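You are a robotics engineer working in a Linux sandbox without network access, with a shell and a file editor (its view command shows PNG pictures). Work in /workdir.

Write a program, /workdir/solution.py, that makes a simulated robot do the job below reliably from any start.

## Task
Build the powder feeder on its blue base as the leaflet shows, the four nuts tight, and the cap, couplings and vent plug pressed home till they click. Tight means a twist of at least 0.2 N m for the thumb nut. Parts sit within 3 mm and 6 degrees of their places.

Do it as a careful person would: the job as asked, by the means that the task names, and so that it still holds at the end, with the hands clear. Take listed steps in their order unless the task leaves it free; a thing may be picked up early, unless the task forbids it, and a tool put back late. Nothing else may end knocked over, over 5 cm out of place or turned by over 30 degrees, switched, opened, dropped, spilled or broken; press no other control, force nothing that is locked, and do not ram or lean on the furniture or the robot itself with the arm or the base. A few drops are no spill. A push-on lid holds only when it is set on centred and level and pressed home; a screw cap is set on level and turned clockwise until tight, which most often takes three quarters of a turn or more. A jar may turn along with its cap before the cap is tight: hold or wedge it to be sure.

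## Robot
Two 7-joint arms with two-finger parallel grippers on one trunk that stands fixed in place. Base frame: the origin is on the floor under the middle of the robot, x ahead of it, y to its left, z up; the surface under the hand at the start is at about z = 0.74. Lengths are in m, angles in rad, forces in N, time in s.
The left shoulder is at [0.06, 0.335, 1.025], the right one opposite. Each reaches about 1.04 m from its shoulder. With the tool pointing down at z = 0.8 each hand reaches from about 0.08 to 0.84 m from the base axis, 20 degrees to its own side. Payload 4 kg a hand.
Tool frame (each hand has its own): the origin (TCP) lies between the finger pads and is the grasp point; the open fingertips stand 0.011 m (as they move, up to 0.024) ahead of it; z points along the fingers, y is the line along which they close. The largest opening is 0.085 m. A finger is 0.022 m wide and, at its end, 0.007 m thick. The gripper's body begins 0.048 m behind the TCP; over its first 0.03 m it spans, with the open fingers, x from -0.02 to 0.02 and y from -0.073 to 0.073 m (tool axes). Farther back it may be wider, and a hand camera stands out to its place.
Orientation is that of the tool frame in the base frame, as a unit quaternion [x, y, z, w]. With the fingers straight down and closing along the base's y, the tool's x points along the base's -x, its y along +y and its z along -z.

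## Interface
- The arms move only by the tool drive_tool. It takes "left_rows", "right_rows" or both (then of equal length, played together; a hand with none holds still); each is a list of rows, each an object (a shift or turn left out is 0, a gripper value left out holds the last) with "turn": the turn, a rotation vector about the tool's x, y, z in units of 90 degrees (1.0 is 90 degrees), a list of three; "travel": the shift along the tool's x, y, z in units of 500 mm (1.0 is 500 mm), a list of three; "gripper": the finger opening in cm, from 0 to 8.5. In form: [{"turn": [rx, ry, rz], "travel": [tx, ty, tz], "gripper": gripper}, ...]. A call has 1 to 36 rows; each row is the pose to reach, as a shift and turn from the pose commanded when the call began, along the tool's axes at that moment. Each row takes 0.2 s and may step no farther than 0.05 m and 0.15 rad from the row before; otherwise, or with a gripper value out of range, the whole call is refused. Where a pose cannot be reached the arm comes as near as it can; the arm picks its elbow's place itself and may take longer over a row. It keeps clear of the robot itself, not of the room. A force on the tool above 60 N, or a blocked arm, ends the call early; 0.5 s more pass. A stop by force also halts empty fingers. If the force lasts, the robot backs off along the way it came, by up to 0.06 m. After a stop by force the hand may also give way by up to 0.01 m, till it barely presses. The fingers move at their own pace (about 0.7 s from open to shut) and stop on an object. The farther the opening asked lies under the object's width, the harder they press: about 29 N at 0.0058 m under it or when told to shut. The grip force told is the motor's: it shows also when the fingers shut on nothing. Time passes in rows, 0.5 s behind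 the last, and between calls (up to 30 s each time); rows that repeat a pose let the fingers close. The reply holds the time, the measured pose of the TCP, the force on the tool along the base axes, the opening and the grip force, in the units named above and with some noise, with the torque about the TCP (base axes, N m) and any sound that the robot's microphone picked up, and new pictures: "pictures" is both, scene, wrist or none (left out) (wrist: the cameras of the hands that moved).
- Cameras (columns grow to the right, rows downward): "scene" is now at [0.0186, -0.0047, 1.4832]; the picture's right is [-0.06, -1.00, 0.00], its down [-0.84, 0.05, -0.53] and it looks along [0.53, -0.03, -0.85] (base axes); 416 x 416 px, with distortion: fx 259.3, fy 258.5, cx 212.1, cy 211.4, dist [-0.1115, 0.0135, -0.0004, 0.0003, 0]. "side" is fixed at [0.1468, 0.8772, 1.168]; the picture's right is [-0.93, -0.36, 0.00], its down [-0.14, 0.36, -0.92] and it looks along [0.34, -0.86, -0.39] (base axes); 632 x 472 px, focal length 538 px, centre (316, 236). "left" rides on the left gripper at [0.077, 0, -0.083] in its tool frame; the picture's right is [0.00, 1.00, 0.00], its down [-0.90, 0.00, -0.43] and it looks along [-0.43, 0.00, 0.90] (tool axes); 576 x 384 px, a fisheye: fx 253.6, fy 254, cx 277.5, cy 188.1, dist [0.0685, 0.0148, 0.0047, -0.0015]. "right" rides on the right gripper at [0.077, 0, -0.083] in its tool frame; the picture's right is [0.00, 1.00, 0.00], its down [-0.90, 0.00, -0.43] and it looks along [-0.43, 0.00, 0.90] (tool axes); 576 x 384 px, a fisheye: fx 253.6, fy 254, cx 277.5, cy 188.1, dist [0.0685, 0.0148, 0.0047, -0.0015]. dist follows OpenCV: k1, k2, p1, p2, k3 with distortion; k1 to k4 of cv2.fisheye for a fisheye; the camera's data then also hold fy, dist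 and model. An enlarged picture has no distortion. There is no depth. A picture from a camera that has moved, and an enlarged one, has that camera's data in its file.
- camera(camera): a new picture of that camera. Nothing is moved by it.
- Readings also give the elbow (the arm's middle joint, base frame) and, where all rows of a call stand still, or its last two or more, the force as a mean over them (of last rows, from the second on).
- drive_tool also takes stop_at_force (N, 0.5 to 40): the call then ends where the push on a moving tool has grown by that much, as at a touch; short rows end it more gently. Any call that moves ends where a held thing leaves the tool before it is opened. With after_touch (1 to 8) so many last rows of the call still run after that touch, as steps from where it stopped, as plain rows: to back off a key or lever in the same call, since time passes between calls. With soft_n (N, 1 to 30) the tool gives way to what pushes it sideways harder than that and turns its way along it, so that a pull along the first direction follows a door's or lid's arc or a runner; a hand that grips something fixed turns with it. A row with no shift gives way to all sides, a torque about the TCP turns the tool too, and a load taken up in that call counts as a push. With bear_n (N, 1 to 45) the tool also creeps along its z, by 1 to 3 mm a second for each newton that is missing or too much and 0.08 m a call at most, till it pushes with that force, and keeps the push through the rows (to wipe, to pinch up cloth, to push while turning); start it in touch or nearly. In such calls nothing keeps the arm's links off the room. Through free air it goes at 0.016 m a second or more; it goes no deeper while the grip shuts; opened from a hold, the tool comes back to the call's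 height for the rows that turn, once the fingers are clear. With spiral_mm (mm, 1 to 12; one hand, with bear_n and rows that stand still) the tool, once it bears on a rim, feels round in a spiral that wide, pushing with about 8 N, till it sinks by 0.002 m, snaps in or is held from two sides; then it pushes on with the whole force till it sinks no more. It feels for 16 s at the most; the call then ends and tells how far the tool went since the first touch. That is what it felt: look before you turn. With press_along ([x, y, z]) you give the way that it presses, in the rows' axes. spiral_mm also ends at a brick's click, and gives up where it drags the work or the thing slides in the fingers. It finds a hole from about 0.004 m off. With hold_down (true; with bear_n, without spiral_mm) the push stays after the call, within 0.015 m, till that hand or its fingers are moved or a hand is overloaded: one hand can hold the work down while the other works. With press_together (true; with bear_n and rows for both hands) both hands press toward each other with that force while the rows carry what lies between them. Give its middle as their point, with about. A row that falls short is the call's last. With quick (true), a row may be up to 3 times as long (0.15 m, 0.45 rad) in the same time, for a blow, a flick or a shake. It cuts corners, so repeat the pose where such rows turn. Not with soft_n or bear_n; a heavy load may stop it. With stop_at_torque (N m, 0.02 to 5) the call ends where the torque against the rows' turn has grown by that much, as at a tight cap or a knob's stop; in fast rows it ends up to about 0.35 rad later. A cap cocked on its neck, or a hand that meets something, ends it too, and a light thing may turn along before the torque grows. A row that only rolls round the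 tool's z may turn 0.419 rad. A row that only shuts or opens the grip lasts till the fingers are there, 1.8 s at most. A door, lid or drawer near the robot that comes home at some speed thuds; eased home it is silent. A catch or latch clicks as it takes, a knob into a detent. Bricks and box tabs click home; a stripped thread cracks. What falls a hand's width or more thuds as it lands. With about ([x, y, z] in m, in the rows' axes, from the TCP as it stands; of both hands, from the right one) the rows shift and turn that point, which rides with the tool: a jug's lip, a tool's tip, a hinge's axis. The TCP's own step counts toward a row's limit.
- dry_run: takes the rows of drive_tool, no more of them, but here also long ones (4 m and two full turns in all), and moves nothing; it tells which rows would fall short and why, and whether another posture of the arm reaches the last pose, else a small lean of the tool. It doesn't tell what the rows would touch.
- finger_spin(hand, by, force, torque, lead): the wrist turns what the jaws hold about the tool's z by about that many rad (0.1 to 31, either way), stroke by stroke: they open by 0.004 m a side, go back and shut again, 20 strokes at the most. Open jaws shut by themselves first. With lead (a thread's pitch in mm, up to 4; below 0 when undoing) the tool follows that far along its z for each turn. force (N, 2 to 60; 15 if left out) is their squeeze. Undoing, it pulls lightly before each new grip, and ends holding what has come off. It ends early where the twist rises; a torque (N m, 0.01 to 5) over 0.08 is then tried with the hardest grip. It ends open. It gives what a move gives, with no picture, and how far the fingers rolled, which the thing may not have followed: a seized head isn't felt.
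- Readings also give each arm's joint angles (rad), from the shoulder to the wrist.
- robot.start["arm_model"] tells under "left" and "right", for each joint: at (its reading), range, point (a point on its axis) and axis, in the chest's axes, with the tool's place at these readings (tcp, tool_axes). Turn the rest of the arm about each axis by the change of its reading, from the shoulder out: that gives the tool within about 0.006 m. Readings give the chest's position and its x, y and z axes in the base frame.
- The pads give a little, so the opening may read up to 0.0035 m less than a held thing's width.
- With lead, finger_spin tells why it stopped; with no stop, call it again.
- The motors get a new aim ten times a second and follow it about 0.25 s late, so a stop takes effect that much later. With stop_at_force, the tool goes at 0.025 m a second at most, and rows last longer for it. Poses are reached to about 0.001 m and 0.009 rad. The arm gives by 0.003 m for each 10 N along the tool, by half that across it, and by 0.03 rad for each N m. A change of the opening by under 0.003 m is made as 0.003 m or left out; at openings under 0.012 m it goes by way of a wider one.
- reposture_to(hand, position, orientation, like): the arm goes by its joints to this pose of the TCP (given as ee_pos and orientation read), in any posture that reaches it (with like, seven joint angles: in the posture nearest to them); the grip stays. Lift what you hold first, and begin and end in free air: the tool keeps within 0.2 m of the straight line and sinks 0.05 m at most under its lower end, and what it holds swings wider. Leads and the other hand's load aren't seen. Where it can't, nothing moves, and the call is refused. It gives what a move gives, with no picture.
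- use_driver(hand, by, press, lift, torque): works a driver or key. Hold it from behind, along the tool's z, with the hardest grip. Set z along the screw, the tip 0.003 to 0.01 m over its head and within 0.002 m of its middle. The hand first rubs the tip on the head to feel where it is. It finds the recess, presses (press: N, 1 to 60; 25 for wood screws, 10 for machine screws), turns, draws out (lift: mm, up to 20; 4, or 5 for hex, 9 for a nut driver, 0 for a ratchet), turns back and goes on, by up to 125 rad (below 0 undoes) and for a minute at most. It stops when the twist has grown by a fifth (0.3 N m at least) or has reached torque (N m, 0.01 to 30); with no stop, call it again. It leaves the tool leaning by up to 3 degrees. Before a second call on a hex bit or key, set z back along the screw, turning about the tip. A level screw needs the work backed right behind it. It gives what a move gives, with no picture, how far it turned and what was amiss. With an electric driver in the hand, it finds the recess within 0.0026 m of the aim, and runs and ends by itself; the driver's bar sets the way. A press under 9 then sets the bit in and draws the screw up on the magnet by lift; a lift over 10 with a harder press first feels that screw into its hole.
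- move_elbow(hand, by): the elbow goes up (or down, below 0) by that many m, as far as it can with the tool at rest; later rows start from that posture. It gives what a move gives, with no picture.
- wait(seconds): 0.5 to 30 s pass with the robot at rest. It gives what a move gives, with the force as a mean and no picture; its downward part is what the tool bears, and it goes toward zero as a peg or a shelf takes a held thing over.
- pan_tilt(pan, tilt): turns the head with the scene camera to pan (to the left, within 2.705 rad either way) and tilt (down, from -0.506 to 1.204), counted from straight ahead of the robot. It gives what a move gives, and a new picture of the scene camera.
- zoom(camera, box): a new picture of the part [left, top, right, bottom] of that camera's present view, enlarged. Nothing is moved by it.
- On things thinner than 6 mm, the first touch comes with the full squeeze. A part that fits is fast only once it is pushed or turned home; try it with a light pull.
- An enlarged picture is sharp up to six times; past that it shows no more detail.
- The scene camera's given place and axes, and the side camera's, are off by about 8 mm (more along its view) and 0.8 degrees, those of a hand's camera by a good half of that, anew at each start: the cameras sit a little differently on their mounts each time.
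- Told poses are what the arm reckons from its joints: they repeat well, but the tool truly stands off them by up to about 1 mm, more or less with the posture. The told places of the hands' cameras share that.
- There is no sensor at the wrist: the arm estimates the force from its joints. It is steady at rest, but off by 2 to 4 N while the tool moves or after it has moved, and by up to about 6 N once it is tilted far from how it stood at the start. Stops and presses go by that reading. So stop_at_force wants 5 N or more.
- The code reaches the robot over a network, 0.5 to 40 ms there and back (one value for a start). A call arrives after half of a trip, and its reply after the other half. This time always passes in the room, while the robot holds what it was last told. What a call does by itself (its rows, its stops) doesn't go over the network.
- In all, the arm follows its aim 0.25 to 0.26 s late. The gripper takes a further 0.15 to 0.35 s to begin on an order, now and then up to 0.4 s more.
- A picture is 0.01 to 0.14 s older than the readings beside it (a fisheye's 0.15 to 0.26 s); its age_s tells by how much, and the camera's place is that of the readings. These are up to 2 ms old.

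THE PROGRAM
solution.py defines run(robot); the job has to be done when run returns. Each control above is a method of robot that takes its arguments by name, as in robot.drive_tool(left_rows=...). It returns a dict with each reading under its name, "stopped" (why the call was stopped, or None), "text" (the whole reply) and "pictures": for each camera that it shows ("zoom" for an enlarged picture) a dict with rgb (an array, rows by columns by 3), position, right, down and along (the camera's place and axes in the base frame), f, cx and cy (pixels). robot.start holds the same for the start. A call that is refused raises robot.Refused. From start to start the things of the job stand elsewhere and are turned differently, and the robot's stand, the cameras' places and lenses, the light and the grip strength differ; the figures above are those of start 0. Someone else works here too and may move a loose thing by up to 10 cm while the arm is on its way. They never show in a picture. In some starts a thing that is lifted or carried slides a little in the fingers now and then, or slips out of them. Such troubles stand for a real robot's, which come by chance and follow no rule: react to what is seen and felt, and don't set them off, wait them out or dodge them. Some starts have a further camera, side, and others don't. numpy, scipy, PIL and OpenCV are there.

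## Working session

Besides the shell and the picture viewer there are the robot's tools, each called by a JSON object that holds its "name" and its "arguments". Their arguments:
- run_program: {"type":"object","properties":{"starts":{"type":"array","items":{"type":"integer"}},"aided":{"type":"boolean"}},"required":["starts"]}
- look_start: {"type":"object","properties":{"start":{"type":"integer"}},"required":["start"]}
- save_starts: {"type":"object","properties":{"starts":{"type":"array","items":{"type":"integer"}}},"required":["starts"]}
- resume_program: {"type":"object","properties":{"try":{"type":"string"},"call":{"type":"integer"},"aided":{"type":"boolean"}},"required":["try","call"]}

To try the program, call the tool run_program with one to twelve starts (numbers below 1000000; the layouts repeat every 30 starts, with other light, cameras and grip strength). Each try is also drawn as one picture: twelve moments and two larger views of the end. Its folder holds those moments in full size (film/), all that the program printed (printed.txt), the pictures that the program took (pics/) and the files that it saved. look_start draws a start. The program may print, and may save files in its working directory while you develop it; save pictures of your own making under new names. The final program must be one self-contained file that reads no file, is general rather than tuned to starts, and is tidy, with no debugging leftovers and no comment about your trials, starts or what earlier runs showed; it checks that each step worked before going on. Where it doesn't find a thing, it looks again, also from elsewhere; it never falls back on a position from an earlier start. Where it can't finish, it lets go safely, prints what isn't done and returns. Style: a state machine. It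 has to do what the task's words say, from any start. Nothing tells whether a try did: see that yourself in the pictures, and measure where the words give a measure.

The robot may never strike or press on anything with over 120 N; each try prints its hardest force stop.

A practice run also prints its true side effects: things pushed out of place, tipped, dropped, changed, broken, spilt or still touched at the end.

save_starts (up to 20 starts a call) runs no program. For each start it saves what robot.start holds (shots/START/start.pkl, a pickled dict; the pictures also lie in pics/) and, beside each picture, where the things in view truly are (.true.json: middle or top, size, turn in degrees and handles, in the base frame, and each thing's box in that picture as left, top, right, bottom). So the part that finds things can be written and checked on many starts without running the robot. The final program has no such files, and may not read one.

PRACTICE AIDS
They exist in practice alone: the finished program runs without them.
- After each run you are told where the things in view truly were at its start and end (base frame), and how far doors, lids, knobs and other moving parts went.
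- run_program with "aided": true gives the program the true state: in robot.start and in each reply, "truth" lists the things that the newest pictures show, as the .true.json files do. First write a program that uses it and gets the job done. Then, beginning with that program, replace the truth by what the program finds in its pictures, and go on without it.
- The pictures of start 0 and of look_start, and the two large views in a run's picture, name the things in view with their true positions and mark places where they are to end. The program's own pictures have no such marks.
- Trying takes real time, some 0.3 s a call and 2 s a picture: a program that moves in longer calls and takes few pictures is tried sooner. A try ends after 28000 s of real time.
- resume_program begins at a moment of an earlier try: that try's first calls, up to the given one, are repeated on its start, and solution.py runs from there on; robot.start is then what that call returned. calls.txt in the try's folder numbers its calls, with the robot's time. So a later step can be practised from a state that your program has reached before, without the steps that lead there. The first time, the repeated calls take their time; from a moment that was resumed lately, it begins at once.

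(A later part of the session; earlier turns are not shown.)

```bash
cd /workdir && cat src/40_arm*
```

```text
# ---------------------------------------------------------------------------
# Arms
# ---------------------------------------------------------------------------

DOWN = frame(axes=np.diag([-1.0, 1.0, -1.0]))
UPPER_ARM, FOREARM = 420.8, 314.5
NEAREST, FARTHEST = 265.0, 731.0
ROW_SHIFT, ROW_TURN, ROWS_PER_CALL = 36.0, 0.13, 34
TOUCH = 10.0


def pointing_down(position, yaw=0.0, tilt=0.0):
    """A tool pose with the camera toward the yaw; a tilt above 0 lifts the camera's side."""
    return level(position, yaw + math.pi) @ DOWN @ turn_y(tilt)


def straightened(pose, share=1.0):
    """A tool pose with that share of its lean taken out."""
    lean = rotvec(swing(pose[:3, 2], -Z))
    return frame(place(pose), (turn(share * lean) @ pose)[:3, :3])


def between(start, end, step=ROW_SHIFT, extra_roll=0.0):
    """Poses from start (left out) to end: the tool's axis swings the short way while it rolls."""
    lean = rotvec(swing(start[:3, 2], end[:3, 2]))
    roll = heading(inverse(turn(lean) @ frame(axes=start[:3, :3])) @ end) + extra_roll
    travel = place(end) - place(start)
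    count = max(1, math.ceil(np.linalg.norm(travel) / step),
                math.ceil(math.hypot(np.linalg.norm(lean), roll) / ROW_TURN))
    return [frame(place(start) + t * travel, (turn(t * lean) @ start @ turn_z(t * roll))[:3, :3])
            for t in np.arange(1, count + 1) / count]


class Arm:
    """One arm with its hand and camera."""

    def __init__(self, robot, side):
        self.robot, self.side = robot, side
        self.outward = 1 if side == "left" else -1
        chest = frame(1000 * np.array(robot.start["chest position"]), np.array(robot.start["chest axes"]).T)
        self.shoulder = apply(chest, 1000 * np.array(robot.start["arm_model"][side]["point"][1]))
        self.parked = pointing_down((300, self.outward * 560, 1060), self.outward * 30 * DEG)
        self.mount, self.mount_support, self.wood = TOLD_MOUNT, 0.0, None
        self.load, self.clicked = None, False
        self.note(robot.start)
        self.aim = self.pose
        self.lens = View(robot.start["pictures"][side])
        self.camera_offset = place(self.lens.tool) - place(self.pose)

    def note(self, reply):
        def reading(name):
            return np.array(reply[f"{self.side}_{name}"], float)

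        self.pose = frame(1000 * reading("ee_pos"), Rotation.from_quat(reading("orientation")).as_matrix())
        self.opening = 1000 * float(reading("grip_width"))
        self.force, self.elbow = reading("wrist_force"), 1000 * reading("elbow")
        self.roll = self.outward * reading("joint angles")[6]
        self.clicked |= any(sound in str(reply.get("heard")) for sound in ("snap", "click"))
        self.stopped, self.still = reply["stopped"], False

    # What the arm can do

    def to_wrist(self, pose):
        return pose[..., :3, 3] - WRIST_BEHIND * pose[..., :3, 2] - self.shoulder

    def swivel(self):
        """How far the elbow is swung outward from its highest place."""
        ahead = unit(self.to_wrist(self.pose))
        left, upper = unit(np.cross(Z, ahead)), self.elbow - self.shoulder
        return math.atan2(self.outward * left @ upper, np.cross(ahead, left) @ upper)

    def wrist_joints(self, pose, swivel=15 * DEG):
        """The forearm's twist, the wrist's bend and the hand's roll for tool poses."""
        axis, to_wrist = pose[..., :3, 2], self.to_wrist(pose)
        distance = np.linalg.norm(to_wrist, axis=-1, keepdims=True)
        ahead = to_wrist / distance
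        along = np.clip((UPPER_ARM ** 2 - FOREARM ** 2 + distance ** 2) / (2 * distance), 0, UPPER_ARM)
        left = unit(np.cross(Z, ahead))
        up = math.cos(swivel) * np.cross(ahead, left) + math.sin(swivel) * self.outward * left
        forearm = unit(to_wrist - along * ahead - np.sqrt(UPPER_ARM ** 2 - along ** 2) * up)
        hinge = unit(np.cross(forearm, axis))
        return (np.arccos(np.clip(dot(hinge, np.cross(up, ahead)), -1, 1)),
                np.arccos(np.clip(dot(forearm, axis), -1, 1)),
                np.arctan2(-dot(hinge, pose[..., :3, 0]), -dot(hinge, pose[..., :3, 1])))

    def farthest_roll(self, path):
        """How far the hand's roll gets from the middle of its range on a path from here."""
        rolls = np.unwrap([self.roll, *self.wrist_joints(np.array([self.pose, *path]))[2]])
        return np.abs(rolls[2:]).max()

    def strain(self, pose):
        """0 for easy tool poses, rising to 1 where the arm's range ends."""
        to_wrist = self.to_wrist(pose)
        distance = np.linalg.norm(to_wrist, axis=-1)
        twist, bend, roll = self.wrist_joints(pose)
        return np.max([0 * distance, 1 + (distance - FARTHEST) / 70, 1 + (NEAREST - distance) / 120,
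                       (280 - np.linalg.norm(to_wrist[..., :2], axis=-1)) / 150,
                       (-self.outward * to_wrist[..., 1] - 480) / 200,
                       (twist - 1.2) / 0.9, (bend - 1.55) / 0.42, (0.85 - bend) / 0.5,
                       (np.abs(roll) - 1.6) / 1.1], axis=0)

    def effort(self, pose):
        """The cost of tool poses; infinite for those out of range."""
        strain = self.strain(pose)
        return np.where(strain <= 1, 4 * strain ** 3 + 0.03 * self.wrist_joints(pose)[2] ** 2, np.inf)

    def within_reach(self, pose):
        to_wrist = self.to_wrist(pose)
        distance = np.linalg.norm(to_wrist)
        return frame(to_wrist * (np.clip(distance, NEAREST, FARTHEST + 1) / distance - 1)) @ pose

    # Motion

    def miss(self, pose):
        return apart(self.pose, pose)

    def drive(self, path, opening=None, **options):
        """Runs along poses that lie one row apart. True unless a call was stopped."""
        while path:
            origin = self.pose
            if self.miss(self.aim) < 2.5:
                lag = inverse(self.pose) @ self.aim
                origin = self.pose @ frame(place(lag) / 2) @ turn(rotvec(lag) / 2)
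            rows = []
            for pose in path[:ROWS_PER_CALL]:
                change = inverse(origin) @ pose
                rotation = rotvec(change)
                if np.linalg.norm(rotation) > 2.9:
                    break
                rows.append({"travel": (place(change) / 500).tolist(), "turn": (rotation / (90 * DEG)).tolist()})
            if opening is not None:
                rows[0]["gripper"] = min(opening, WIDEST) / 10
            self.aim, path = path[len(rows) - 1], path[len(rows):]
            self.note(self.robot.drive_tool(**{f"{self.side}_rows": rows}, **options))
            if self.stopped or path and self.miss(self.aim) > 15:
                self.aim = self.pose
                return False
            if path:
                path = between(self.pose, path[0]) + path[1:]
        return True

    def move(self, pose, step=ROW_SHIFT, **options):
        return self.drive(between(self.pose, self.within_reach(pose), step), **options)

    def creep(self, pose):
        """Moves gently; False where the hand met something on the way."""
        return self.move(pose, 3.0, stop_at_force=TOUCH)

    def stay(self, rows, **options):
        self.note(self.robot.drive_tool(**{f"{self.side}_rows": rows}, **options))

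    def set_opening(self, opening):
        self.stay([{"gripper": min(opening, WIDEST) / 10}])

    def press(self, force, seconds=2.4, **options):
        """Bears straight down with a force."""
        self.stay([{"travel": [0, 0, 0]}] * round(seconds / 0.2), bear_n=force,
                  press_along=(-self.pose[2, :3]).tolist(), **options)
        self.aim = self.pose

    def spin(self, angle, **options):
        """Turns what the fingers hold, stroke by stroke; gives how far they rolled."""
        reply = self.robot.finger_spin(hand=self.side, by=float(angle), **options)
        self.note(reply)
        self.aim = self.pose
        return float(reply.get("fingers rolled", 0.0))

    def lift_elbow(self):
        self.note(self.robot.move_elbow(hand=self.side, by=0.3))
        self.aim = self.pose

    # Sight

    def look(self, point, radius, past_load=True):
        """A list with an enlarged picture of a ball around a point; empty if the camera does not face it."""
        if not self.still:
            self.note(self.robot.wait(seconds=0.5))
            self.still = True
        local = apply(inverse(self.pose @ self.mount), point)
        middle = self.lens.image_of(local)
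        if local[2] < 20 or not self.lens.contains(middle, -20):
            return []
        half = np.clip(self.lens.focal[0] * math.atan2(radius, np.linalg.norm(local)), 44, 150)
        middle = np.clip(middle, half, self.lens.size - half)
        box = np.concatenate([middle - half, middle + half]).round().astype(int).tolist()
        picture = dict(self.robot.zoom(camera=self.side, box=box)["pictures"]["zoom"])
        self.camera_offset += 0.3 * (place(View(picture).tool) - place(self.pose) - self.camera_offset)
        picture["position"] = np.array(picture["position"]) - self.camera_offset / 1000
        riders = [(finger_shadow(self.opening), np.eye(4)), *([self.load] if self.load and past_load else [])]
        return [View(picture, self.mount, riders, self.wood)]

    def calibrate(self):
        """Finds how the camera sits on the hand from pictures of the finger pads, and keeps the best fit."""
        shots = []
        for opening in (50, 28, WIDEST):
            self.set_opening(opening)
            view, = self.look(apply(self.pose, Z * (fingertip(opening) - 20)), opening / 2 + 22)
            view.riders = []
            view.set_mount(TOLD_MOUNT)
            shots.append((view, Model([PadEdges(self.opening)])))
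        view, pads = shots[0]
        grid = lattice(10, 1, (X, Y, Z))
        found = grid[scan(pads, [view.tool], [view], grid, 1.2).argmax()]
        mount = frame(-found @ view.tool[:3, :3]) @ TOLD_MOUNT
        spread, total = np.array([5, 5, 5, 0.015, 0.015, 0.015]), np.zeros(6)
        for reach in (2, 1.5, 1, 0.7, 0.5, 0.4, 0.3):
            rows, offsets, weights = [], [], []
            for view, pads in shots:
                view.set_mount(mount)
                outline = Outline(view, pads, view.tool)
                pixels = max(reach * outline.scale, 1.5)
                offset, weight = outline.offsets(pixels)
                axes = np.kron(np.eye(2), view.tool[:3, :3]) * spread
                rows.append(-outline.slopes(view.eye) @ axes / pixels)
                offsets.append(offset / pixels)
                weights.append(weight)
            change = robust_step(np.vstack(rows), np.concatenate(offsets), np.concatenate(weights), total)
            total += change
            mount = moved(mount, change * spread)
        fit = min(support(pads, view.tool, [view]) for view, pads in shots)
        if fit > self.mount_support:
            self.mount, self.mount_support = mount, fit
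```

```bash
cd /workdir && cat src/50_planner*
```

```text
# ---------------------------------------------------------------------------
# Planning
# ---------------------------------------------------------------------------


class Setback(Exception):
    """A step did not go as it should."""


class Finish(enum.Enum):
    """What is done with a part once it is on its seat."""

    PARK = enum.auto()
    SET = enum.auto()
    CLICK = enum.auto()
    RUN_DOWN = enum.auto()
    SCREW = enum.auto()


STEEPEST = {Finish.PARK: 71 * DEG, Finish.SET: 46 * DEG, Finish.CLICK: 36 * DEG}
TILTS = np.array([0, 10, -10, 18, -18, 25, -25, 30, -30, 37, -37, 45, -45, 55, 65]) * DEG
BITE, SKIM, SOCKET_DROP = 8.0, 1.5, 4.0
HOVER, BERTH, IN_VIEW = 14.0, 14.0, 25.0
HOP_COST = 2.6


@dataclass(frozen=True, eq=False)
class Seat:
    """A place for a part, on a receiver or else on the table.

    The part sinks into it by entry, rests on the spot as rest tells, and is let go drop above it.
    """

    receiver: Thing
    spot: np.ndarray
    entry: float
    finish: Finish
    rest: np.ndarray = field(default_factory=frame)
    drop: float = 0.0

    @property
    def pose(self):
        return (self.spot if self.receiver is None else self.receiver.pose @ self.spot) @ self.rest

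    @property
    def goal(self):
        return raised(self.pose, self.drop)

    @property
    def mouth(self):
        return place(self.goal) + self.entry * Z

    def spun(self, angle):
        return replace(self, spot=self.spot @ turn_z(angle))


@dataclass(frozen=True, eq=False)
class Hold:
    """A part at the pose start between the fingers; held is its pose in the tool's frame."""

    width: float
    start: np.ndarray
    held: np.ndarray
    cost: float = 0.0


@dataclass(frozen=True, eq=False)
class Hop:
    """One arm's taking of a thing and putting it on a seat."""

    cost: float
    arm: Arm = None
    thing: Thing = None
    hold: Hold = None
    seat: Seat = None

    @property
    def take(self):
        return self.thing.pose @ inverse(self.hold.held)

    @property
    def put(self):
        return self.seat.goal @ inverse(self.hold.held)


def cheapest(hops):
    return min(hops, key=lambda hop: hop.cost, default=Hop(math.inf))


def grip_lines(kind, pose):
    """Each grip, the part's pose to go with it, its line's pose, and how far its two touches lie aside."""
    for grip in kind.grips:
        spun = pose @ turn_z(grip.spin)
        yield grip, pose if kind.turns else spun, spun @ shift(0, grip.offset, grip.height), 0.0
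    if abs(pose[2, 2]) > 0.7:
        return
    points = apply(pose, kind.model.corners)
    for yaw in np.arange(0, 180, 15) * DEG:
        local = apply(turn_z(-yaw), points)
        near, far = (local[side * local[:, 1] > (side * local[:, 1]).max() - 0.5].mean(0) for side in (-1, 1))
        width, aside = local[:, 1].max() - local[:, 1].min(), np.linalg.norm((far - near)[::2])
        for offset in (0, -4, 4, -8, 8) if width < WIDEST - 10 and aside < 0.4 * width else ():
            line = turn_z(yaw) @ frame((near + far) / 2 + offset * X)
            yield Grip(width, 0, 0, rough=True), pose, line, aside / 2 + abs(offset)


def holds(kind, pose, seat):
    """The ways to hold a part that keep the fingertips clear where it is and on the seat."""
    for grip, start, line, aside in grip_lines(kind, pose):
        closing, up_there = line[:3, 1], start[:3, :3] @ seat.rest[2, :3]
        if max(abs(closing[2]), abs(closing @ up_there)) > 0.15:
            continue
        if grip.rough and (seat.receiver or up_there[2] < 0.95):
            continue
        points, tip = apply(start, kind.model.corners), fingertip(grip.width)
        floors = [(up, place(start) @ up + grip.floor - drop if start[:3, 2] @ up > 0.9
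                   else (points @ up).min() + SKIM) for up, drop in ((up_there, seat.drop), (Z, 0.0))]
        for side, tilt in itertools.product((-90 * DEG, 90 * DEG), TILTS):
            tool = pointing_down(place(line), math.atan2(closing[1], closing[0]) + side, tilt) @ shift(z=BITE - tip)
            for up, floor in floors:
                lowest = (apply(tool, [(-PAD_WIDTH / 2, 0, tip), (PAD_WIDTH / 2, 0, tip)]) @ up).min()
                tool = frame(up * max(floor - lowest, 0)) @ tool
            x, _, z = apply(inverse(tool), place(line))
            bite = min(tip - z, PAD_WIDTH / 2 - abs(x) - aside)
            if bite > -1 and tool[:3, 2] @ up_there < 0:
                weak = (max(3 - bite, 0) / 2.5) ** 2 * (3 if seat.finish is Finish.CLICK else 1)
                cost = weak + 0.5 * tilt ** 2 + 0.5 * tilt ** 4 + 2 * grip.rough
                yield Hold(grip.width, start, inverse(tool) @ start, cost)


def gap_to(model, pose, points):
    """How near a shape comes to points, as far as it matters."""
    local = apply(inverse(pose), points)
    near = np.all((local > model.low - IN_VIEW) & (local < model.high + IN_VIEW), axis=1)
    return model.distance(local[near]).min(initial=IN_VIEW)


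class Planner:
    """Plans grips and ways among the things on the table, but for the one at hand."""

    def __init__(self, world, arms, shunned, thing=None):
        self.world, self.arms, self.shunned, self.thing = world, arms, shunned, thing
        self.shapes, self.cloud = world.shapes(thing), world.cloud(thing)
        self.costs = {}

    # Room

    def room_at_work(self, tool, opening):
        """The room around a hand whose fingertips skim what they work on."""
        hand = hand_model(round(opening))
        corners = apply(tool, hand.corners)
        beside = self.cloud[self.cloud[:, 2] > corners[:, 2].min() - 0.5]
        return min(gap_to(hand, tool, beside), corners[hand.corners[:, 2] < -40, 2].min() - TABLE_Z - 2,
                   self.world.extent[1][0] - corners[:, 0].max())

    def room_on_way(self, arm, tool, opening):
        """The room around a hand and its load."""
        room = IN_VIEW
        for model, pose in [(hand_model(round(opening)), np.eye(4)), *([arm.load] if arm.load else [])]:
            corners = apply(tool @ pose, model.corners)
            near = self.cloud[self.cloud[:, 2] > corners[:, 2].min() - IN_VIEW]
            room = min(room, gap_to(model, tool @ pose, near), corners[:, 2].min() - TABLE_Z,
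                       self.world.extent[1][0] - corners[:, 0].max() + BERTH)
        return room

    def opening_for(self, tool, width):
        """The opening that shares the room between the part and its neighbours."""
        return width + 2 * max((2, 3.5, 5, 7), key=lambda gap: min(gap, self.room_at_work(tool, width + 2 * gap)))

    def share_hidden(self, arm, tool, point, but=None):
        """How much of a point's surroundings other things hide from the camera."""
        shapes = [shape for shape in self.shapes if but is None or shape[1] is not but.pose]
        return hidden(place(tool @ arm.mount), circle(point + 2 * Z, 12, 10, fewest=8)[0], shapes).mean()

    def hindrance(self, arm, tool, width, point, but=None):
        """The cost of working at a pose: for lack of room or sight, and for earlier failures."""
        key = (arm.side, round(width), *np.round(tool[:3, 3]), *np.round(20 * tool[:3, :3]).ravel())
        if key not in self.costs:
            room = self.room_at_work(tool, width + 4)
            self.costs[key] = math.inf if room < 0.8 else (
                (max(12 - room, 0) / 6) ** 2 + 2 * self.share_hidden(arm, raised(tool, 25), point, but)
                + sum(1.5 for other, pose in self.shunned if other is arm and apart(pose, tool) < 50))
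        return self.costs[key]

    # Hops

    def hop(self, pose, seat, bound=math.inf, in_hand=None):
        """The cheapest hop of the thing from a pose, or from the hand, to a seat."""
        kind, best = self.thing.kind, Hop(bound)
        arms, options = ([in_hand.arm], [in_hand.hold]) if in_hand else (self.arms, list(holds(kind, pose, seat)))
        if not options:
            return Hop(math.inf)
        turns = kind.turns if seat.receiver and kind.turns else 24
        seats = [seat.spun(2 * math.pi * k / turns) for k in range(turns)]
        grasps = np.array([inverse(hold.held) for hold in options])
        takes = np.array([hold.start for hold in options]) @ grasps
        puts = np.array([seat.goal for seat in seats]) @ grasps[:, None]
        tilt = np.arccos(np.clip(-puts[..., 2, 2], -1, 1))
        tilt_cost = np.where(tilt < STEEPEST.get(seat.finish, 6 * DEG) + 5 * DEG * bool(in_hand),
                             (0.8 if seat.finish is Finish.PARK else 2.5) * tilt ** 2, np.inf)
        costs = np.array([tilt_cost + arm.effort(puts) + 0.1 * (arm.miss(arm.parked) < 20) for arm in arms])
        if not in_hand:
            costs += np.array([arm.effort(takes) + [hold.cost for hold in options] for arm in arms])[..., None]
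        middle = apply(pose, kind.model.middle)
        for a, h, s in zip(*np.unravel_index(np.argsort(costs, axis=None), costs.shape)):
            cost, width = costs[a, h, s], options[h].width
            if cost >= best.cost:
                break
            cost += 0 if in_hand else self.hindrance(arms[a], takes[h], width, middle)
            if cost < best.cost:
                cost += self.hindrance(arms[a], puts[h, s], width, seats[s].mouth, seat.receiver)
            if cost < best.cost:
                best = Hop(cost, arms[a], self.thing, options[h], seats[s])
        return best if best.arm else Hop(math.inf)

    def free_spots(self):
        """Places on the table with room for the thing, where both arms reach well."""
        free = self.world.table
        cells = np.round((self.cloud[:, :2] - GROUND[0, 0, :2]) / CELL).astype(int)
        free[tuple(np.clip(cells, 0, np.array(free.shape) - 1).T)] = False
        spare = CELL * ndimage.distance_transform_edt(free) - self.thing.kind.model.radius
        inland = CELL * ndimage.distance_transform_edt(self.world.table)
        worth = (2 * np.minimum(spare, 55) + np.minimum(inland, 130)
                 - np.linalg.norm((GROUND[..., :2] - (440, 0)) * (0.7, 0.5), axis=2))
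        worth[spare < 12] = -np.inf
        spots = []
        while len(spots) < 7 and worth.max() > -np.inf:
            spots.append(GROUND[np.unravel_index(worth.argmax(), worth.shape)].astype(float))
            worth[np.linalg.norm(GROUND - spots[-1], axis=2) < 90] = -np.inf
        return spots

    def stopovers(self, pose):
        """Seats on which the thing can wait for a new grip; none on which it rests less well."""
        kind, rack = self.thing.kind, self.world.rack
        taken = [thing.middle for thing in self.world.things if thing.loose and thing is not self.thing]
        seats = [Seat(rack, socket, RACK_TOP - socket[2, 3] - SOCKET_DROP, Finish.PARK, drop=SOCKET_DROP)
                 for socket, spot in zip(kind.sockets, self.world.sockets(kind))
                 if all(np.linalg.norm((middle - place(spot))[:2]) > 25 for middle in taken)]
        rests = [rest for rest in kind.rests[kind.tippy:] if rest[2, 2] > max(pose[2, 2], -0.5) - 0.4]
        return seats + [Seat(None, level(spot), 3.0, Finish.PARK, rest) for rest in rests for spot in self.free_spots]

    def way(self, pose, seat, hops, bound=math.inf, in_hand=None):
        """The first hop of the cheapest way to a seat, with the cost of the whole way."""
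        best = self.hop(pose, seat, bound, in_hand)
        for stopover in self.stopovers(pose) if hops > 1 else ():
            left = min(best.cost, bound) - HOP_COST
            first = self.hop(pose, stopover, left, in_hand) if left > 0 else Hop(math.inf)
            if first.arm:
                rest = self.way(first.seat.pose, seat, hops - 1, left - first.cost)
                best = cheapest([best, replace(first, cost=first.cost + HOP_COST + rest.cost)])
        return best

    def aside(self, in_hand=None):
        """The cheapest hop that takes the thing to any stopover."""
        best = Hop(math.inf)
        for stopover in self.stopovers(self.thing.pose):
            best = cheapest([best, self.hop(self.thing.pose, stopover, best.cost, in_hand)])
        return best

    # Ways through the air

    def lookout(self, spot):
        """The arm and pose for a wide look at a spot of the table; None if there is none."""
        options = []
        for arm, (tilt, ahead), height in itertools.product(self.arms, ((10 * DEG, -22), (28 * DEG, 150)), (405, 470)):
            axes = pointing_down((0, 0, 0), 0, tilt)
            pose = frame((spot[0] - ahead, spot[1], TABLE_Z + height) - apply(axes, place(TOLD_MOUNT))) @ axes
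            cost = arm.effort(pose) + tilt + height / 100 + bool(arm.load) + 0.3 * (arm.outward * spot[1] < 0)
            if cost < math.inf and self.room_on_way(arm, pose, WIDEST) > BERTH:
                options.append((cost, arm, pose))
        return min(options, key=lambda option: option[0])[1:] if options else None

    def viewpoint(self, arm, tool, point, opening, but=None):
        """A pose from which the camera sees a point from another side than from the tool's pose."""
        sight, options = point - place(tool @ arm.mount), []
        for share, spin, distance in itertools.product((0, 0.5, 1), np.arange(-150, 181, 30) * DEG,
                                                       (165, 195, 230, 280, 340)):
            axes = frame(axes=(turn_z(spin) @ straightened(tool, share))[:3, :3])
            pose = frame(point - apply(axes, place(arm.mount) + distance * Z)) @ axes
            parallax = angle_between(axes[:3, 2], sight)
            options.append((0.4 * share + 0.6 * abs(spin) + distance / 120 + max(0.5 - parallax, 0) * 10, pose))
        poses = np.array([pose for _, pose in options])
        costs = np.array([cost for cost, _ in options]) + 0.5 * arm.effort(poses)
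        best, least = None, math.inf
        for cost, pose in sorted(zip(costs, poses), key=lambda option: option[0]):
            if cost < least and self.room_on_way(arm, pose, opening) > BERTH + 2:
                cost += 3 * self.share_hidden(arm, pose, point, but)
                if cost < least:
                    best, least = pose, cost
        if best is None:
            raise Setback("there is no place to look from")
        return best

    def route(self, arm, goal, opening):
        """The lowest free way to a pose: up, across and down."""
        start, goal = arm.pose, arm.within_reach(goal)
        needs = [min(BERTH, self.room_on_way(arm, end, opening) - 2.5) for end in (start, goal)]
        strain = max(1.0, arm.strain(np.array([start, goal])).max())
        for excess, height, share in itertools.product((0.12, 0.7), (0, 25, 55, 90, 130, 180, 240, 310), (0, 1)):
            z = height + min(start[2, 3], goal[2, 3])
            ends = [raised(end, max(z - end[2, 3], 0)) for end in (start, goal)]
            up, down = (self.leg(arm, a, b) for a, b in ((start, ends[0]), (ends[1], goal)))
            across = self.crossing(arm, ends[0], ends[1], share)
            path = up + up[-1:] + across + across[-1:] * bool(down) + down
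            if arm.strain(np.array(path)).max() < strain + excess and arm.farthest_roll(path) < 3 and all(
                    self.room_on_way(arm, pose, opening) >= need
                    for poses, need in ((across[:-1], BERTH), (up, needs[0]), (across[-1:] + down, needs[1]))
                    for pose in poses):
                return [pose for a, b in zip([start, *path], path) for pose in between(a, b, ROW_SHIFT + 8)]
        raise Setback("there is no free way for the hand")

    @staticmethod
    def leg(arm, start, end):
        return [arm.within_reach(pose) for pose in between(start, end)] if apart(start, end) > 1 else []

    @staticmethod
    def crossing(arm, start, end, share):
        """A way that keeps the hand's roll within its range, with that share of the lean taken out."""
        a, b = straightened(start, share), straightened(end, share)
        paths = [between(start, a)[:-1] + between(a, b, extra_roll=extra)[:-1] + between(b, end)
                 for extra in (0, -2 * math.pi, 2 * math.pi)]
        return [arm.within_reach(pose) for pose in min(paths, key=arm.farthest_roll)]
```

```bash
cd /workdir && cat src/60_job*
```

```text
# ---------------------------------------------------------------------------
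# The job
# ---------------------------------------------------------------------------


@dataclass(frozen=True)
class Step:
    """A part, what takes it, its place there, how far it sinks in, and how it is finished."""

    part: str
    receiver: str
    spot: tuple
    entry: float
    finish: Finish = Finish.SET


def nut_step(corner, finish=Finish.SCREW):
    return Step("nut", "base", (*CORNERS[corner], 92), 15, finish)


# The first nut is only run down, since alone it would lever the cover up; a second round tightens all four.
STEPS = (
    Step("glide ring", "base", (0, 0, 35), 38),
    Step("disc", "base", (0, 0, 45), 28),
    Step("cap", "base", (0, 0, 64.4), 8.6, Finish.CLICK),
    Step("chamber ring", "base", (0, 0, 30), 22),
    Step("cover", "base", (0, 0, 82), 25),
    nut_step(0, Finish.RUN_DOWN),
    *[nut_step(corner) for corner in (1, 2, 3, 0, 2, 3, 1)],
    Step("black shoe", "cover", (36, -4, -31), 41),
    Step("white shoe", "cover", (-36, -4, -31), 41),
    Step("yellow coupling", "cover", (17, -44, 1), 9, Finish.CLICK),
    Step("green coupling", "cover", (-17, -44, 1), 9, Finish.CLICK),
    Step("funnel", "cover", (0, 30, 14), 18),
    Step("stirrer", "funnel", (0, 0, 3), 53),
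    Step("sight tube", "funnel", (0, 0, 46), 30),
    Step("sieve", "sight tube", (0, 0, 46), 10),
    Step("lid", "sieve", (0, 0, 12), 8),
    Step("vent plug", "lid", (0, 0, 11), 9, Finish.CLICK),
)

SURVEY_SPOTS = ((408, -430), (408, -140), (790, -140), (790, -430), (408, 470), (408, 160), (790, 160), (790, 470))
MORE_SPOTS = tuple(itertools.product((330, 600, 830), (-570, -285, 10, 315, 620)))
SEEN = 0.36
SEAT_TOLERANCE, LEAN_TOLERANCE = 2.2, 4 * DEG
PITCH, THREAD_START, NUT_TORQUE = 1.25, 7.3, 0.35
SETBACKS_PER_STEP = 9


class State(enum.Enum):
    SURVEY = enum.auto()
    CHOOSE = enum.auto()
    SEARCH = enum.auto()
    INSPECT = enum.auto()
    PICK = enum.auto()
    ALIGN = enum.auto()
    INSERT = enum.auto()
    PRESS = enum.auto()
    SCREW = enum.auto()
    RELEASE = enum.auto()
    VERIFY = enum.auto()
    RECOVER = enum.auto()
    PUT_AWAY = enum.auto()
    FINISH = enum.auto()
    DONE = enum.auto()


class Job:
    """The state machine. Each state is a method that returns the next state."""

    def __init__(self, robot):
        self.robot, self.world = robot, World()
        self.arms = [Arm(robot, side) for side in ("left", "right")]
        self.steps = list(STEPS)
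        self.arm = self.hop = None
        self.views, self.shunned = [], []
        self.setbacks = self.searches = 0
        self.surveyed = self.home = self.regrip = self.giving_up = False

    def run(self):
        state = State.SURVEY
        while state is not State.DONE:
            try:
                state = getattr(self, state.name.lower())()
            except (Setback, self.robot.Refused) as trouble:
                print(f"Setback in {state.name.lower()}: {trouble}")
                self.setbacks += 1
                state = State.RECOVER if self.setbacks < SETBACKS_PER_STEP + 3 else State.FINISH

    # States

    def survey(self):
        """Calibrates the hand cameras and finds everything on the table."""
        seen = []
        for spot in SURVEY_SPOTS:
            views = self.visit(spot)
            if views:
                seen.append((self.arm, views))
                if self.arm.mount_support < 0.85:
                    self.arm.calibrate()
        for arm in self.arms:
            own = [view for other, views in seen if other is arm for view in views]
            if not own:
                raise Setback(f"the {arm.side} hand saw nothing")
            arm.wood = wood_tint(own)
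            for view in own:
                view.wood = arm.wood
                view.set_mount(arm.mount)
        stations = [Station(views) for _, views in seen]
        self.world.extent, self.world.leaflet = table_extent(stations), find_leaflet(stations)
        self.world.find_missing(stations, PLAUSIBLE)
        self.surveyed = True
        return State.SEARCH if self.world.missing() else State.CHOOSE

    def choose(self):
        """Plans the next hop of the first step that is not done."""
        if not self.steps:
            return State.FINISH
        step, world = self.steps[0], self.world
        kind = KINDS[step.part]
        seat = Seat(world.named(step.receiver), frame(step.spot), step.entry, step.finish)
        loose = [thing for thing in world.things if thing.kind is kind and thing.loose]
        self.home = False
        if seat.receiver.lost:
            return State.SEARCH
        if self.holding():
            planner, hop = self.planner(self.hop.thing), Hop(math.inf)
            if self.hop.thing.kind is kind and not self.regrip:
                hop = planner.way(self.hop.thing.pose, seat, 2, in_hand=self.hop)
            return self.adopt(hop if hop.arm else planner.aside(self.hop), State.ALIGN)
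        if fitted := world.fitted_at(kind, seat.pose):
            return self.adopt(self.planner(fitted).hop(seat.pose, seat), State.ALIGN)
        if not loose:
            return State.SEARCH
        return self.adopt(self.first_hop(loose, seat), State.INSPECT)

    def search(self):
        """Looks for what is missing: first where it was last seen, then from ever farther places."""
        world = self.world
        hints = [thing.middle[:2] for thing in world.missing() if thing.pose is not None]
        others = sorted(MORE_SPOTS + SURVEY_SPOTS,
                        key=lambda spot: np.linalg.norm(spot - hints[0]) if hints else 0)
        least = PLAUSIBLE if self.searches else LIKELY
        self.searches += 1
        for spot in hints + others:
            if views := self.visit(spot):
                station = Station(views)
                world.review(station)
                world.find_missing([station], least)
            if not world.missing():
                self.searches = 0
                return State.CHOOSE
        if self.searches > 2:
            self.setbacks = SETBACKS_PER_STEP
        raise Setback("not found: " + ", ".join(thing.kind.name for thing in world.missing()))

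    def inspect(self):
        """Takes a close look at the part that is to be picked."""
        hop, arm, thing = self.hop, self.arm, self.hop.thing
        opening = min(hop.hold.width + 14, WIDEST)
        self.go(arm, self.planner().viewpoint(arm, hop.take, thing.middle, opening, thing), opening)
        self.views = self.look_at(thing, self.grip_point())
        yaws = np.arange(-24, 25, 3) * DEG if thing.kind.turns or not thing.upright else [0]
        pose = self.fit(thing, self.views, lattice(6, 0.75), yaws)
        station, known = Station(self.views[:1]), self.world.shapes(thing)
        find = station.judge(thing.kind, pose, known)
        if find.score < CERTAIN:
            other = station.follow(thing.kind, thing.middle, thing.heights[0], known)
            find = other if other.score > find.score + 0.1 else find
        if find.score < PLAUSIBLE:
            self.world.lose(thing)
            raise Setback(f"the {thing.kind.name} is not where it was")
        self.world.found(thing, find.pose)
        return State.PICK if apart(find.pose, hop.hold.start) < 35 else State.CHOOSE

    def pick(self):
        hop, arm, thing = self.hop, self.arm, self.hop.thing
        model, width = thing.kind.model, hop.hold.width
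        opening = self.planner(thing).opening_for(hop.take, width)
        depth = thing.heights[1] - apply(hop.take, finger_shadow(width).corners)[:, 2].min()
        self.go(arm, raised(hop.take, depth + HOVER), opening)
        if not self.confirm(thing, self.grip_point()):
            raise Setback(f"the {thing.kind.name} has moved")
        if arm.miss(raised(hop.take, depth + HOVER)) > 4:
            arm.move(raised(hop.take, depth + HOVER))
        if self.sink(hop.take, (depth + 3, 0)) > 2.5:
            self.shunned.append((arm, hop.take))
            raise Setback(f"the fingers met something at the {thing.kind.name}")
        arm.set_opening(0)
        views = arm.look(thing.middle, model.radius + 6)
        held = inverse(views[0].tool) @ thing.pose
        held[1, 3] = hop.hold.held[1, 3]
        others = self.world.shapes(thing)
        pose = polish(model, views[0].tool @ held, views, (1, 1, 0, 0, 0, thing.yaw_play), others)
        if not max(width - 4.5, 1) < arm.opening < width + 2.5:
            self.shunned.append((arm, hop.take))
            arm.set_opening(opening)
            raise Setback(f"the fingers did not close on the {thing.kind.name}")
        thing.held = True
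        self.note_load(inverse(views[0].tool) @ pose)
        arm.move(raised(arm.pose, 35), step=12)
        self.check_load()
        return State.ALIGN

    def align(self):
        """Measures the receiver from two sides and the part in the hand, and ends over the seat."""
        arm, seat = self.arm, self.hop.seat
        opening = None if arm.load else min(self.hop.hold.width + 10, WIDEST)
        if seat.receiver:
            self.go(arm, self.planner().viewpoint(arm, self.hover(), seat.mouth, opening or arm.opening,
                                                  seat.receiver), opening)
            self.views = self.look_at(seat.receiver, seat.mouth)
            yaws = np.arange(-3, 3.1, 1) * DEG if seat.receiver.kind.turns else [0]
            pose = self.fit(seat.receiver, self.views, lattice(6, 0.75), yaws)
            if support(seat.receiver.kind.model, pose, self.views, self.world.shapes(seat.receiver)) < SEEN:
                self.world.lose(seat.receiver)
                raise Setback(f"the {seat.receiver.kind.name} is not where it was")
            self.world.found(seat.receiver, pose)
        self.go(arm, self.hover(), opening)
        if arm.load and self.measure_load() > 5:
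            return State.CHOOSE
        if seat.receiver and not self.confirm(seat.receiver, seat.mouth):
            self.shunned.append((arm, self.hop.put))
            raise Setback(f"the {seat.receiver.kind.name} is not seen well")
        if arm.load:
            return State.INSERT
        return State.PRESS if seat.finish is Finish.CLICK else State.SCREW

    def insert(self):
        """Lowers the part into its seat, feeling for the hole if it does not go in."""
        arm, seat = self.arm, self.hop.seat
        enough = {Finish.PARK: 3.0, Finish.SET: 1.8, Finish.CLICK: seat.entry - 3.5}.get(seat.finish, THREAD_START + 2)
        end = {Finish.PARK: -1.5, Finish.SET: -1.0, Finish.CLICK: 0.0}.get(seat.finish, THREAD_START - 1)
        arm.clicked = False
        left = self.sink(self.hop.put, (seat.entry + 7, seat.entry + 4, seat.entry + 1.5, end))
        if left > enough:
            self.measure_load()
            left = self.sink(self.hop.put, (end,))
        if enough < left < seat.entry + 2 and seat.receiver:
            arm.press(12, spiral_mm=3)
            left = arm.pose[2, 3] - self.hop.put[2, 3]
        self.check_load()
        if left > enough:
            self.shunned.append((arm, self.hop.put))
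            self.regrip = self.setbacks % 3 == 2
            raise Setback(f"the {self.hop.thing.kind.name} stays {left:.0f} mm above its seat")
        if seat.finish in (Finish.SCREW, Finish.RUN_DOWN):
            self.let_go(raised(seat.pose, THREAD_START))
            return State.SCREW
        return State.PRESS if seat.finish is Finish.CLICK else State.RELEASE

    def press(self):
        """Presses the part home: in the grip, or with the shut fingertips if that did not do."""
        arm, thing = self.arm, self.hop.thing
        if not arm.load:
            arm.set_opening(0)
            tip = apply(arm.pose, (np.clip(-40 * arm.pose[2, 0], -8, 8), 0, fingertip(0)))
            top = apply(thing.pose, Z * thing.kind.model.high[2])
            self.sink(frame(top - tip) @ arm.pose, (HOVER, 0))
        for force in (22, 32) if arm.load else (28, 40):
            if not arm.clicked:
                arm.press(force)
        self.home = arm.clicked or not arm.load
        return State.RELEASE

    def screw(self):
        """Turns a nut down its stud, and on till it is tight unless it is only to be run down."""
        arm, thing, seat = self.arm, self.hop.thing, self.hop.seat
        tight = False
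        for _ in range(9):
            height = self.measure_nut()
            self.home = height < 1.4 if seat.finish is Finish.RUN_DOWN else tight and height < SEAT_TOLERANCE
            if self.home:
                return State.RELEASE
            grip = frame(place(thing.pose) + Z * (3.5 + fingertip(NUT.high[0] * 2)), straightened(arm.pose)[:3, :3])
            self.sink(grip, (0,))
            if tight:
                arm.spin(-4, lead=-PITCH, force=30, torque=NUT_TORQUE + 0.2)
                arm.set_opening(40)
            elif seat.finish is Finish.RUN_DOWN:
                arm.spin(min((height - 0.7) / PITCH * 2 * math.pi, 20), lead=PITCH, force=15, torque=0.2)
            else:
                arm.spin(20, lead=PITCH, force=15 if height > 1 else 30, torque=NUT_TORQUE)
            tight = not tight and "torque asked" in (arm.stopped or "")
            thing.fitted = True
        raise Setback("a nut does not come tight")

    def release(self):
        arm, thing = self.arm, self.hop.thing
        if arm.load:
            self.let_go(self.hop.seat.pose)
        depth = thing.heights[1] - apply(arm.pose, finger_shadow(arm.opening).corners)[:, 2].min()
        arm.move(raised(arm.pose, max(depth, 0) + HOVER + 4), step=12)
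        return State.CHOOSE if self.hop.seat.finish is Finish.PARK else State.VERIFY

    def verify(self):
        """Checks that the part sits in its place, from a second place if need be."""
        arm, thing, seat = self.arm, self.hop.thing, self.hop.seat
        model, others = thing.kind.model, self.world.shapes(thing)
        views, heights = [], Z * np.arange(-2, seat.entry + 2, 0.5)[:, None]
        for second in (False, True):
            if second:
                self.go(arm, self.planner().viewpoint(arm, arm.pose, thing.middle, arm.opening, thing))
            views += arm.look(thing.middle, model.radius + 8)
            pose = refit(model, seat.pose, views, heights, (0.4, 0.4, 1, 0.02, 0.02, thing.yaw_play), others)
            seen = support(model, pose, views, others) > SEEN
            off = np.linalg.norm(place(pose) - place(seat.pose))
            seated = seen and off < SEAT_TOLERANCE and angle_between(pose[:3, 2], Z) < LEAN_TOLERANCE
            if seated:
                break
        thing.pose, thing.lost = seat.pose if seated else pose, not seen
        thing.fitted = seated or seen and seat.finish is not Finish.SET and off < seat.entry - 3
        if not seated:
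            raise Setback(f"the {thing.kind.name} does not sit in its place")
        if not self.home and seat.finish is not Finish.SET:
            raise Setback(f"the {thing.kind.name} has not clicked")
        self.steps.pop(0)
        self.setbacks, self.shunned = 0, []
        return State.CHOOSE

    def recover(self):
        """Lifts the hand clear, then tries again or gives up."""
        if self.arm:
            depth = self.hover()[2, 3] - self.arm.pose[2, 3] if self.hop and self.near_seat() else 0
            self.arm.move(raised(self.arm.pose, max(depth, 30)), step=12)
            self.check_load()
        if self.setbacks >= SETBACKS_PER_STEP:
            return State.PUT_AWAY if self.holding() else State.FINISH
        return State.CHOOSE if self.surveyed else State.SURVEY

    def put_away(self):
        """Sets down what the hand holds."""
        self.adopt(self.planner(self.hop.thing).aside(self.hop), None)
        self.go(self.arm, self.hover())
        self.sink(self.hop.put, (-1.5,))
        self.release()
        return State.FINISH

    def finish(self):
        for arm in self.arms:
            try:
                if arm.load:
                    self.arm = arm
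                    self.sink(raised(arm.pose, TABLE_Z - arm.pose[2, 3]), (0,))
                    self.let_go(arm.pose @ arm.load[1])
                self.travel(arm, arm.parked)
            except (Setback, self.robot.Refused) as trouble:
                print(f"The {arm.side} hand stays where it is: {trouble}")
        undone = dict.fromkeys(step.part for step in self.steps)
        print("Not done: " + ", ".join(undone) if undone else "The feeder is built.")
        return State.DONE

    # Planning

    def planner(self, thing=None):
        return Planner(self.world, self.arms, self.shunned, thing)

    def first_hop(self, things, seat):
        """The first hop toward a seat; it clears away whatever lies on the part or hems it in."""
        best = Hop(math.inf)
        for hops in (1, 2, 3):
            for thing in things if best.cost > (hops - 1) * (HOP_COST + 1.5) else ():
                extra = HOP_COST * bool(self.world.burden(thing))
                hop = self.planner(thing).way(thing.pose, seat, hops, best.cost - extra)
                best = cheapest([best, replace(hop, cost=hop.cost + extra)])
        if best.arm:
            burden = self.world.burden(best.thing)
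            return self.planner(burden).aside() if burden else best
        neighbours = [other for other in self.world.things if other.loose and other is not things[0]]
        neighbours.sort(key=lambda other: np.linalg.norm(other.middle - things[0].middle) - other.kind.model.radius)
        return cheapest([self.planner(other).aside() for other in neighbours[:1]])

    def adopt(self, hop, state):
        if not hop.arm:
            self.shunned = []
            raise Setback("there is no grip for the part")
        self.hop, self.arm = hop, hop.arm
        if state is State.INSPECT:
            hop.thing.pose = hop.hold.start
        return state

    def holding(self):
        return any(arm.load for arm in self.arms)

    def hover(self):
        return raised(self.hop.put, self.hop.seat.entry + HOVER)

    def near_seat(self):
        return np.linalg.norm((place(self.arm.pose) - place(self.hop.put))[:2]) < 15

    def grip_point(self):
        return apply(self.hop.take, Z * (fingertip(self.hop.hold.width) - BITE))

    # Moving

    def go(self, arm, goal, opening=None):
        """Takes one hand to a pose, with the other one parked."""
        for other in self.arms:
            if other is not arm and other.miss(other.parked) > 20:
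                self.travel(other, other.parked)
        self.travel(arm, goal, opening)

    def travel(self, arm, goal, opening=None):
        goal = arm.within_reach(goal)
        for attempt in range(3):
            if attempt == 2 or abs(arm.swivel() - 15 * DEG) > 40 * DEG:
                arm.lift_elbow()
            arm.drive(self.planner().route(arm, goal, max(opening or 0, arm.opening)), opening)
            self.check_load()
            if arm.stopped:
                raise Setback(f"the {arm.side} arm was stopped: {arm.stopped}")
            if arm.miss(goal) < 4:
                return
        self.shunned.append((arm, goal))
        raise Setback(f"the {arm.side} arm does not reach its goal")

    def sink(self, goal, heights):
        """Lowers the hand gently through heights above a pose; gives how far above it the hand ends."""
        for height in heights:
            if not self.arm.creep(raised(goal, height)):
                break
        return self.arm.pose[2, 3] - goal[2, 3]

    def note_load(self, held):
        """Records the pose of the part in the hand."""
        self.hop = replace(self.hop, hold=replace(self.hop.hold, held=held))
        self.hop.arm.load = self.hop.thing.kind.model, held

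    def check_load(self):
        for arm in self.arms:
            if arm.load and arm.opening < max(self.hop.hold.width - 5, 1):
                thing = self.hop.thing
                thing.pose, thing.held, thing.lost, arm.load = arm.pose @ arm.load[1], False, True, None
                raise Setback(f"the {thing.kind.name} slipped out of the fingers")

    def let_go(self, pose):
        arm, thing = self.arm, self.hop.thing
        arm.set_opening(self.planner(thing).opening_for(arm.pose, self.hop.hold.width))
        thing.pose, thing.held, arm.load, self.regrip = pose, False, None, False

    # Measuring

    def visit(self, spot):
        """Four views that cover the table around a spot."""
        lookout = self.planner().lookout(spot)
        if lookout is None:
            return []
        self.arm, pose = lookout
        self.go(self.arm, pose, None if self.arm.load else WIDEST)
        return [view for dx, dy in itertools.product((-107, 107), (-100, 100))
                for view in self.arm.look((spot[0] + dx, spot[1] + dy, TABLE_Z), 140)]

    def look_at(self, thing, point):
        """A view of a whole thing and, of a large one, a closer view around a point."""
        radius = thing.kind.model.radius
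        return self.arm.look(thing.middle, radius + 10) + (self.arm.look(point, 34) if radius > 45 else [])

    def fit(self, thing, views, grid, yaws=(0,)):
        lean = 0.0 if thing.upright else 0.04
        return refit(thing.kind.model, thing.pose, views, grid, (2, 2, 2, lean, lean, thing.yaw_play),
                     self.world.shapes(thing), [Z * yaw for yaw in yaws])

    def confirm(self, thing, point):
        """Takes a thing's pose from the earlier views and new ones; False if they do not agree."""
        sight = unit(point - self.views[0].eye)
        views = self.look_at(thing, point)
        for reach in (4, 30):
            pose = self.fit(thing, self.views + views, lattice(reach, 0.6, [sight]))
            if support(thing.kind.model, pose, views, self.world.shapes(thing)) > SEEN:
                self.world.found(thing, pose)
                return True
        return False

    def measure_load(self):
        """Finds the part's pose in the hand; gives how far it has slid."""
        arm, thing, held = self.arm, self.hop.thing, self.hop.hold.held
        model = thing.kind.model
        views = arm.look(apply(arm.pose @ held, model.middle), model.radius + 10, past_load=False)
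        tool = views[0].tool
        axes, across = tool[:3, :3], unit(np.cross(tool[:3, 1], Z))
        steady = polish(model, tool @ held, views, (0.3, 0.3, 0.1, 0.002, 0.02, 0.02 * bool(thing.kind.turns)),
                        axes=axes)
        slid = refit(model, tool @ held, views, lattice((8, 9), 0.8, (across, Z)) - 7 * Z,
                     (1, 0.3, 1, 0.002, 0.05, 0.02 * bool(thing.kind.turns)),
                     turns=axes[:, 1] * np.arange(-20, 21, 4)[:, None] * DEG, axes=axes)
        steadiness, slide = support(model, steady, views), support(model, slid, views)
        if max(steadiness, slide) < SEEN - 0.06 and self.hop.seat.finish is not Finish.PARK:
            self.regrip = True
            raise Setback(f"the {thing.kind.name} does not sit well in the hand")
        self.note_load(inverse(tool) @ (slid if slide > steadiness + 0.12 else steady))
        return apart(held, self.hop.hold.held)

    def measure_nut(self):
        """How high the nut stands over the cover."""
        thing, cover, seat = self.hop.thing, self.world.cover, self.hop.seat
        views = self.arm.look(place(seat.pose) + 10 * Z, 32)
        beside = polish(COVER, cover.pose, views, (1, 1, 0, 0, 0, 0), self.world.shapes(cover))
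        start, others = frame(place(beside) - place(cover.pose)) @ seat.pose, self.world.shapes(thing)
        pose = refit(NUT, start, views, Z * np.arange(-4, 17, 0.5)[:, None], (0.15, 0.15, 1, 0, 0, 0), others)
        if support(NUT, pose, views, others) < SEEN - 0.06:
            if not thing.fitted:
                self.world.lose(thing)
            raise Setback("the nut is not seen on its stud")
        thing.pose = raised(seat.pose, pose[2, 3] - start[2, 3])
        return pose[2, 3] - start[2, 3]


def run(robot):
    Job(robot).run()
```

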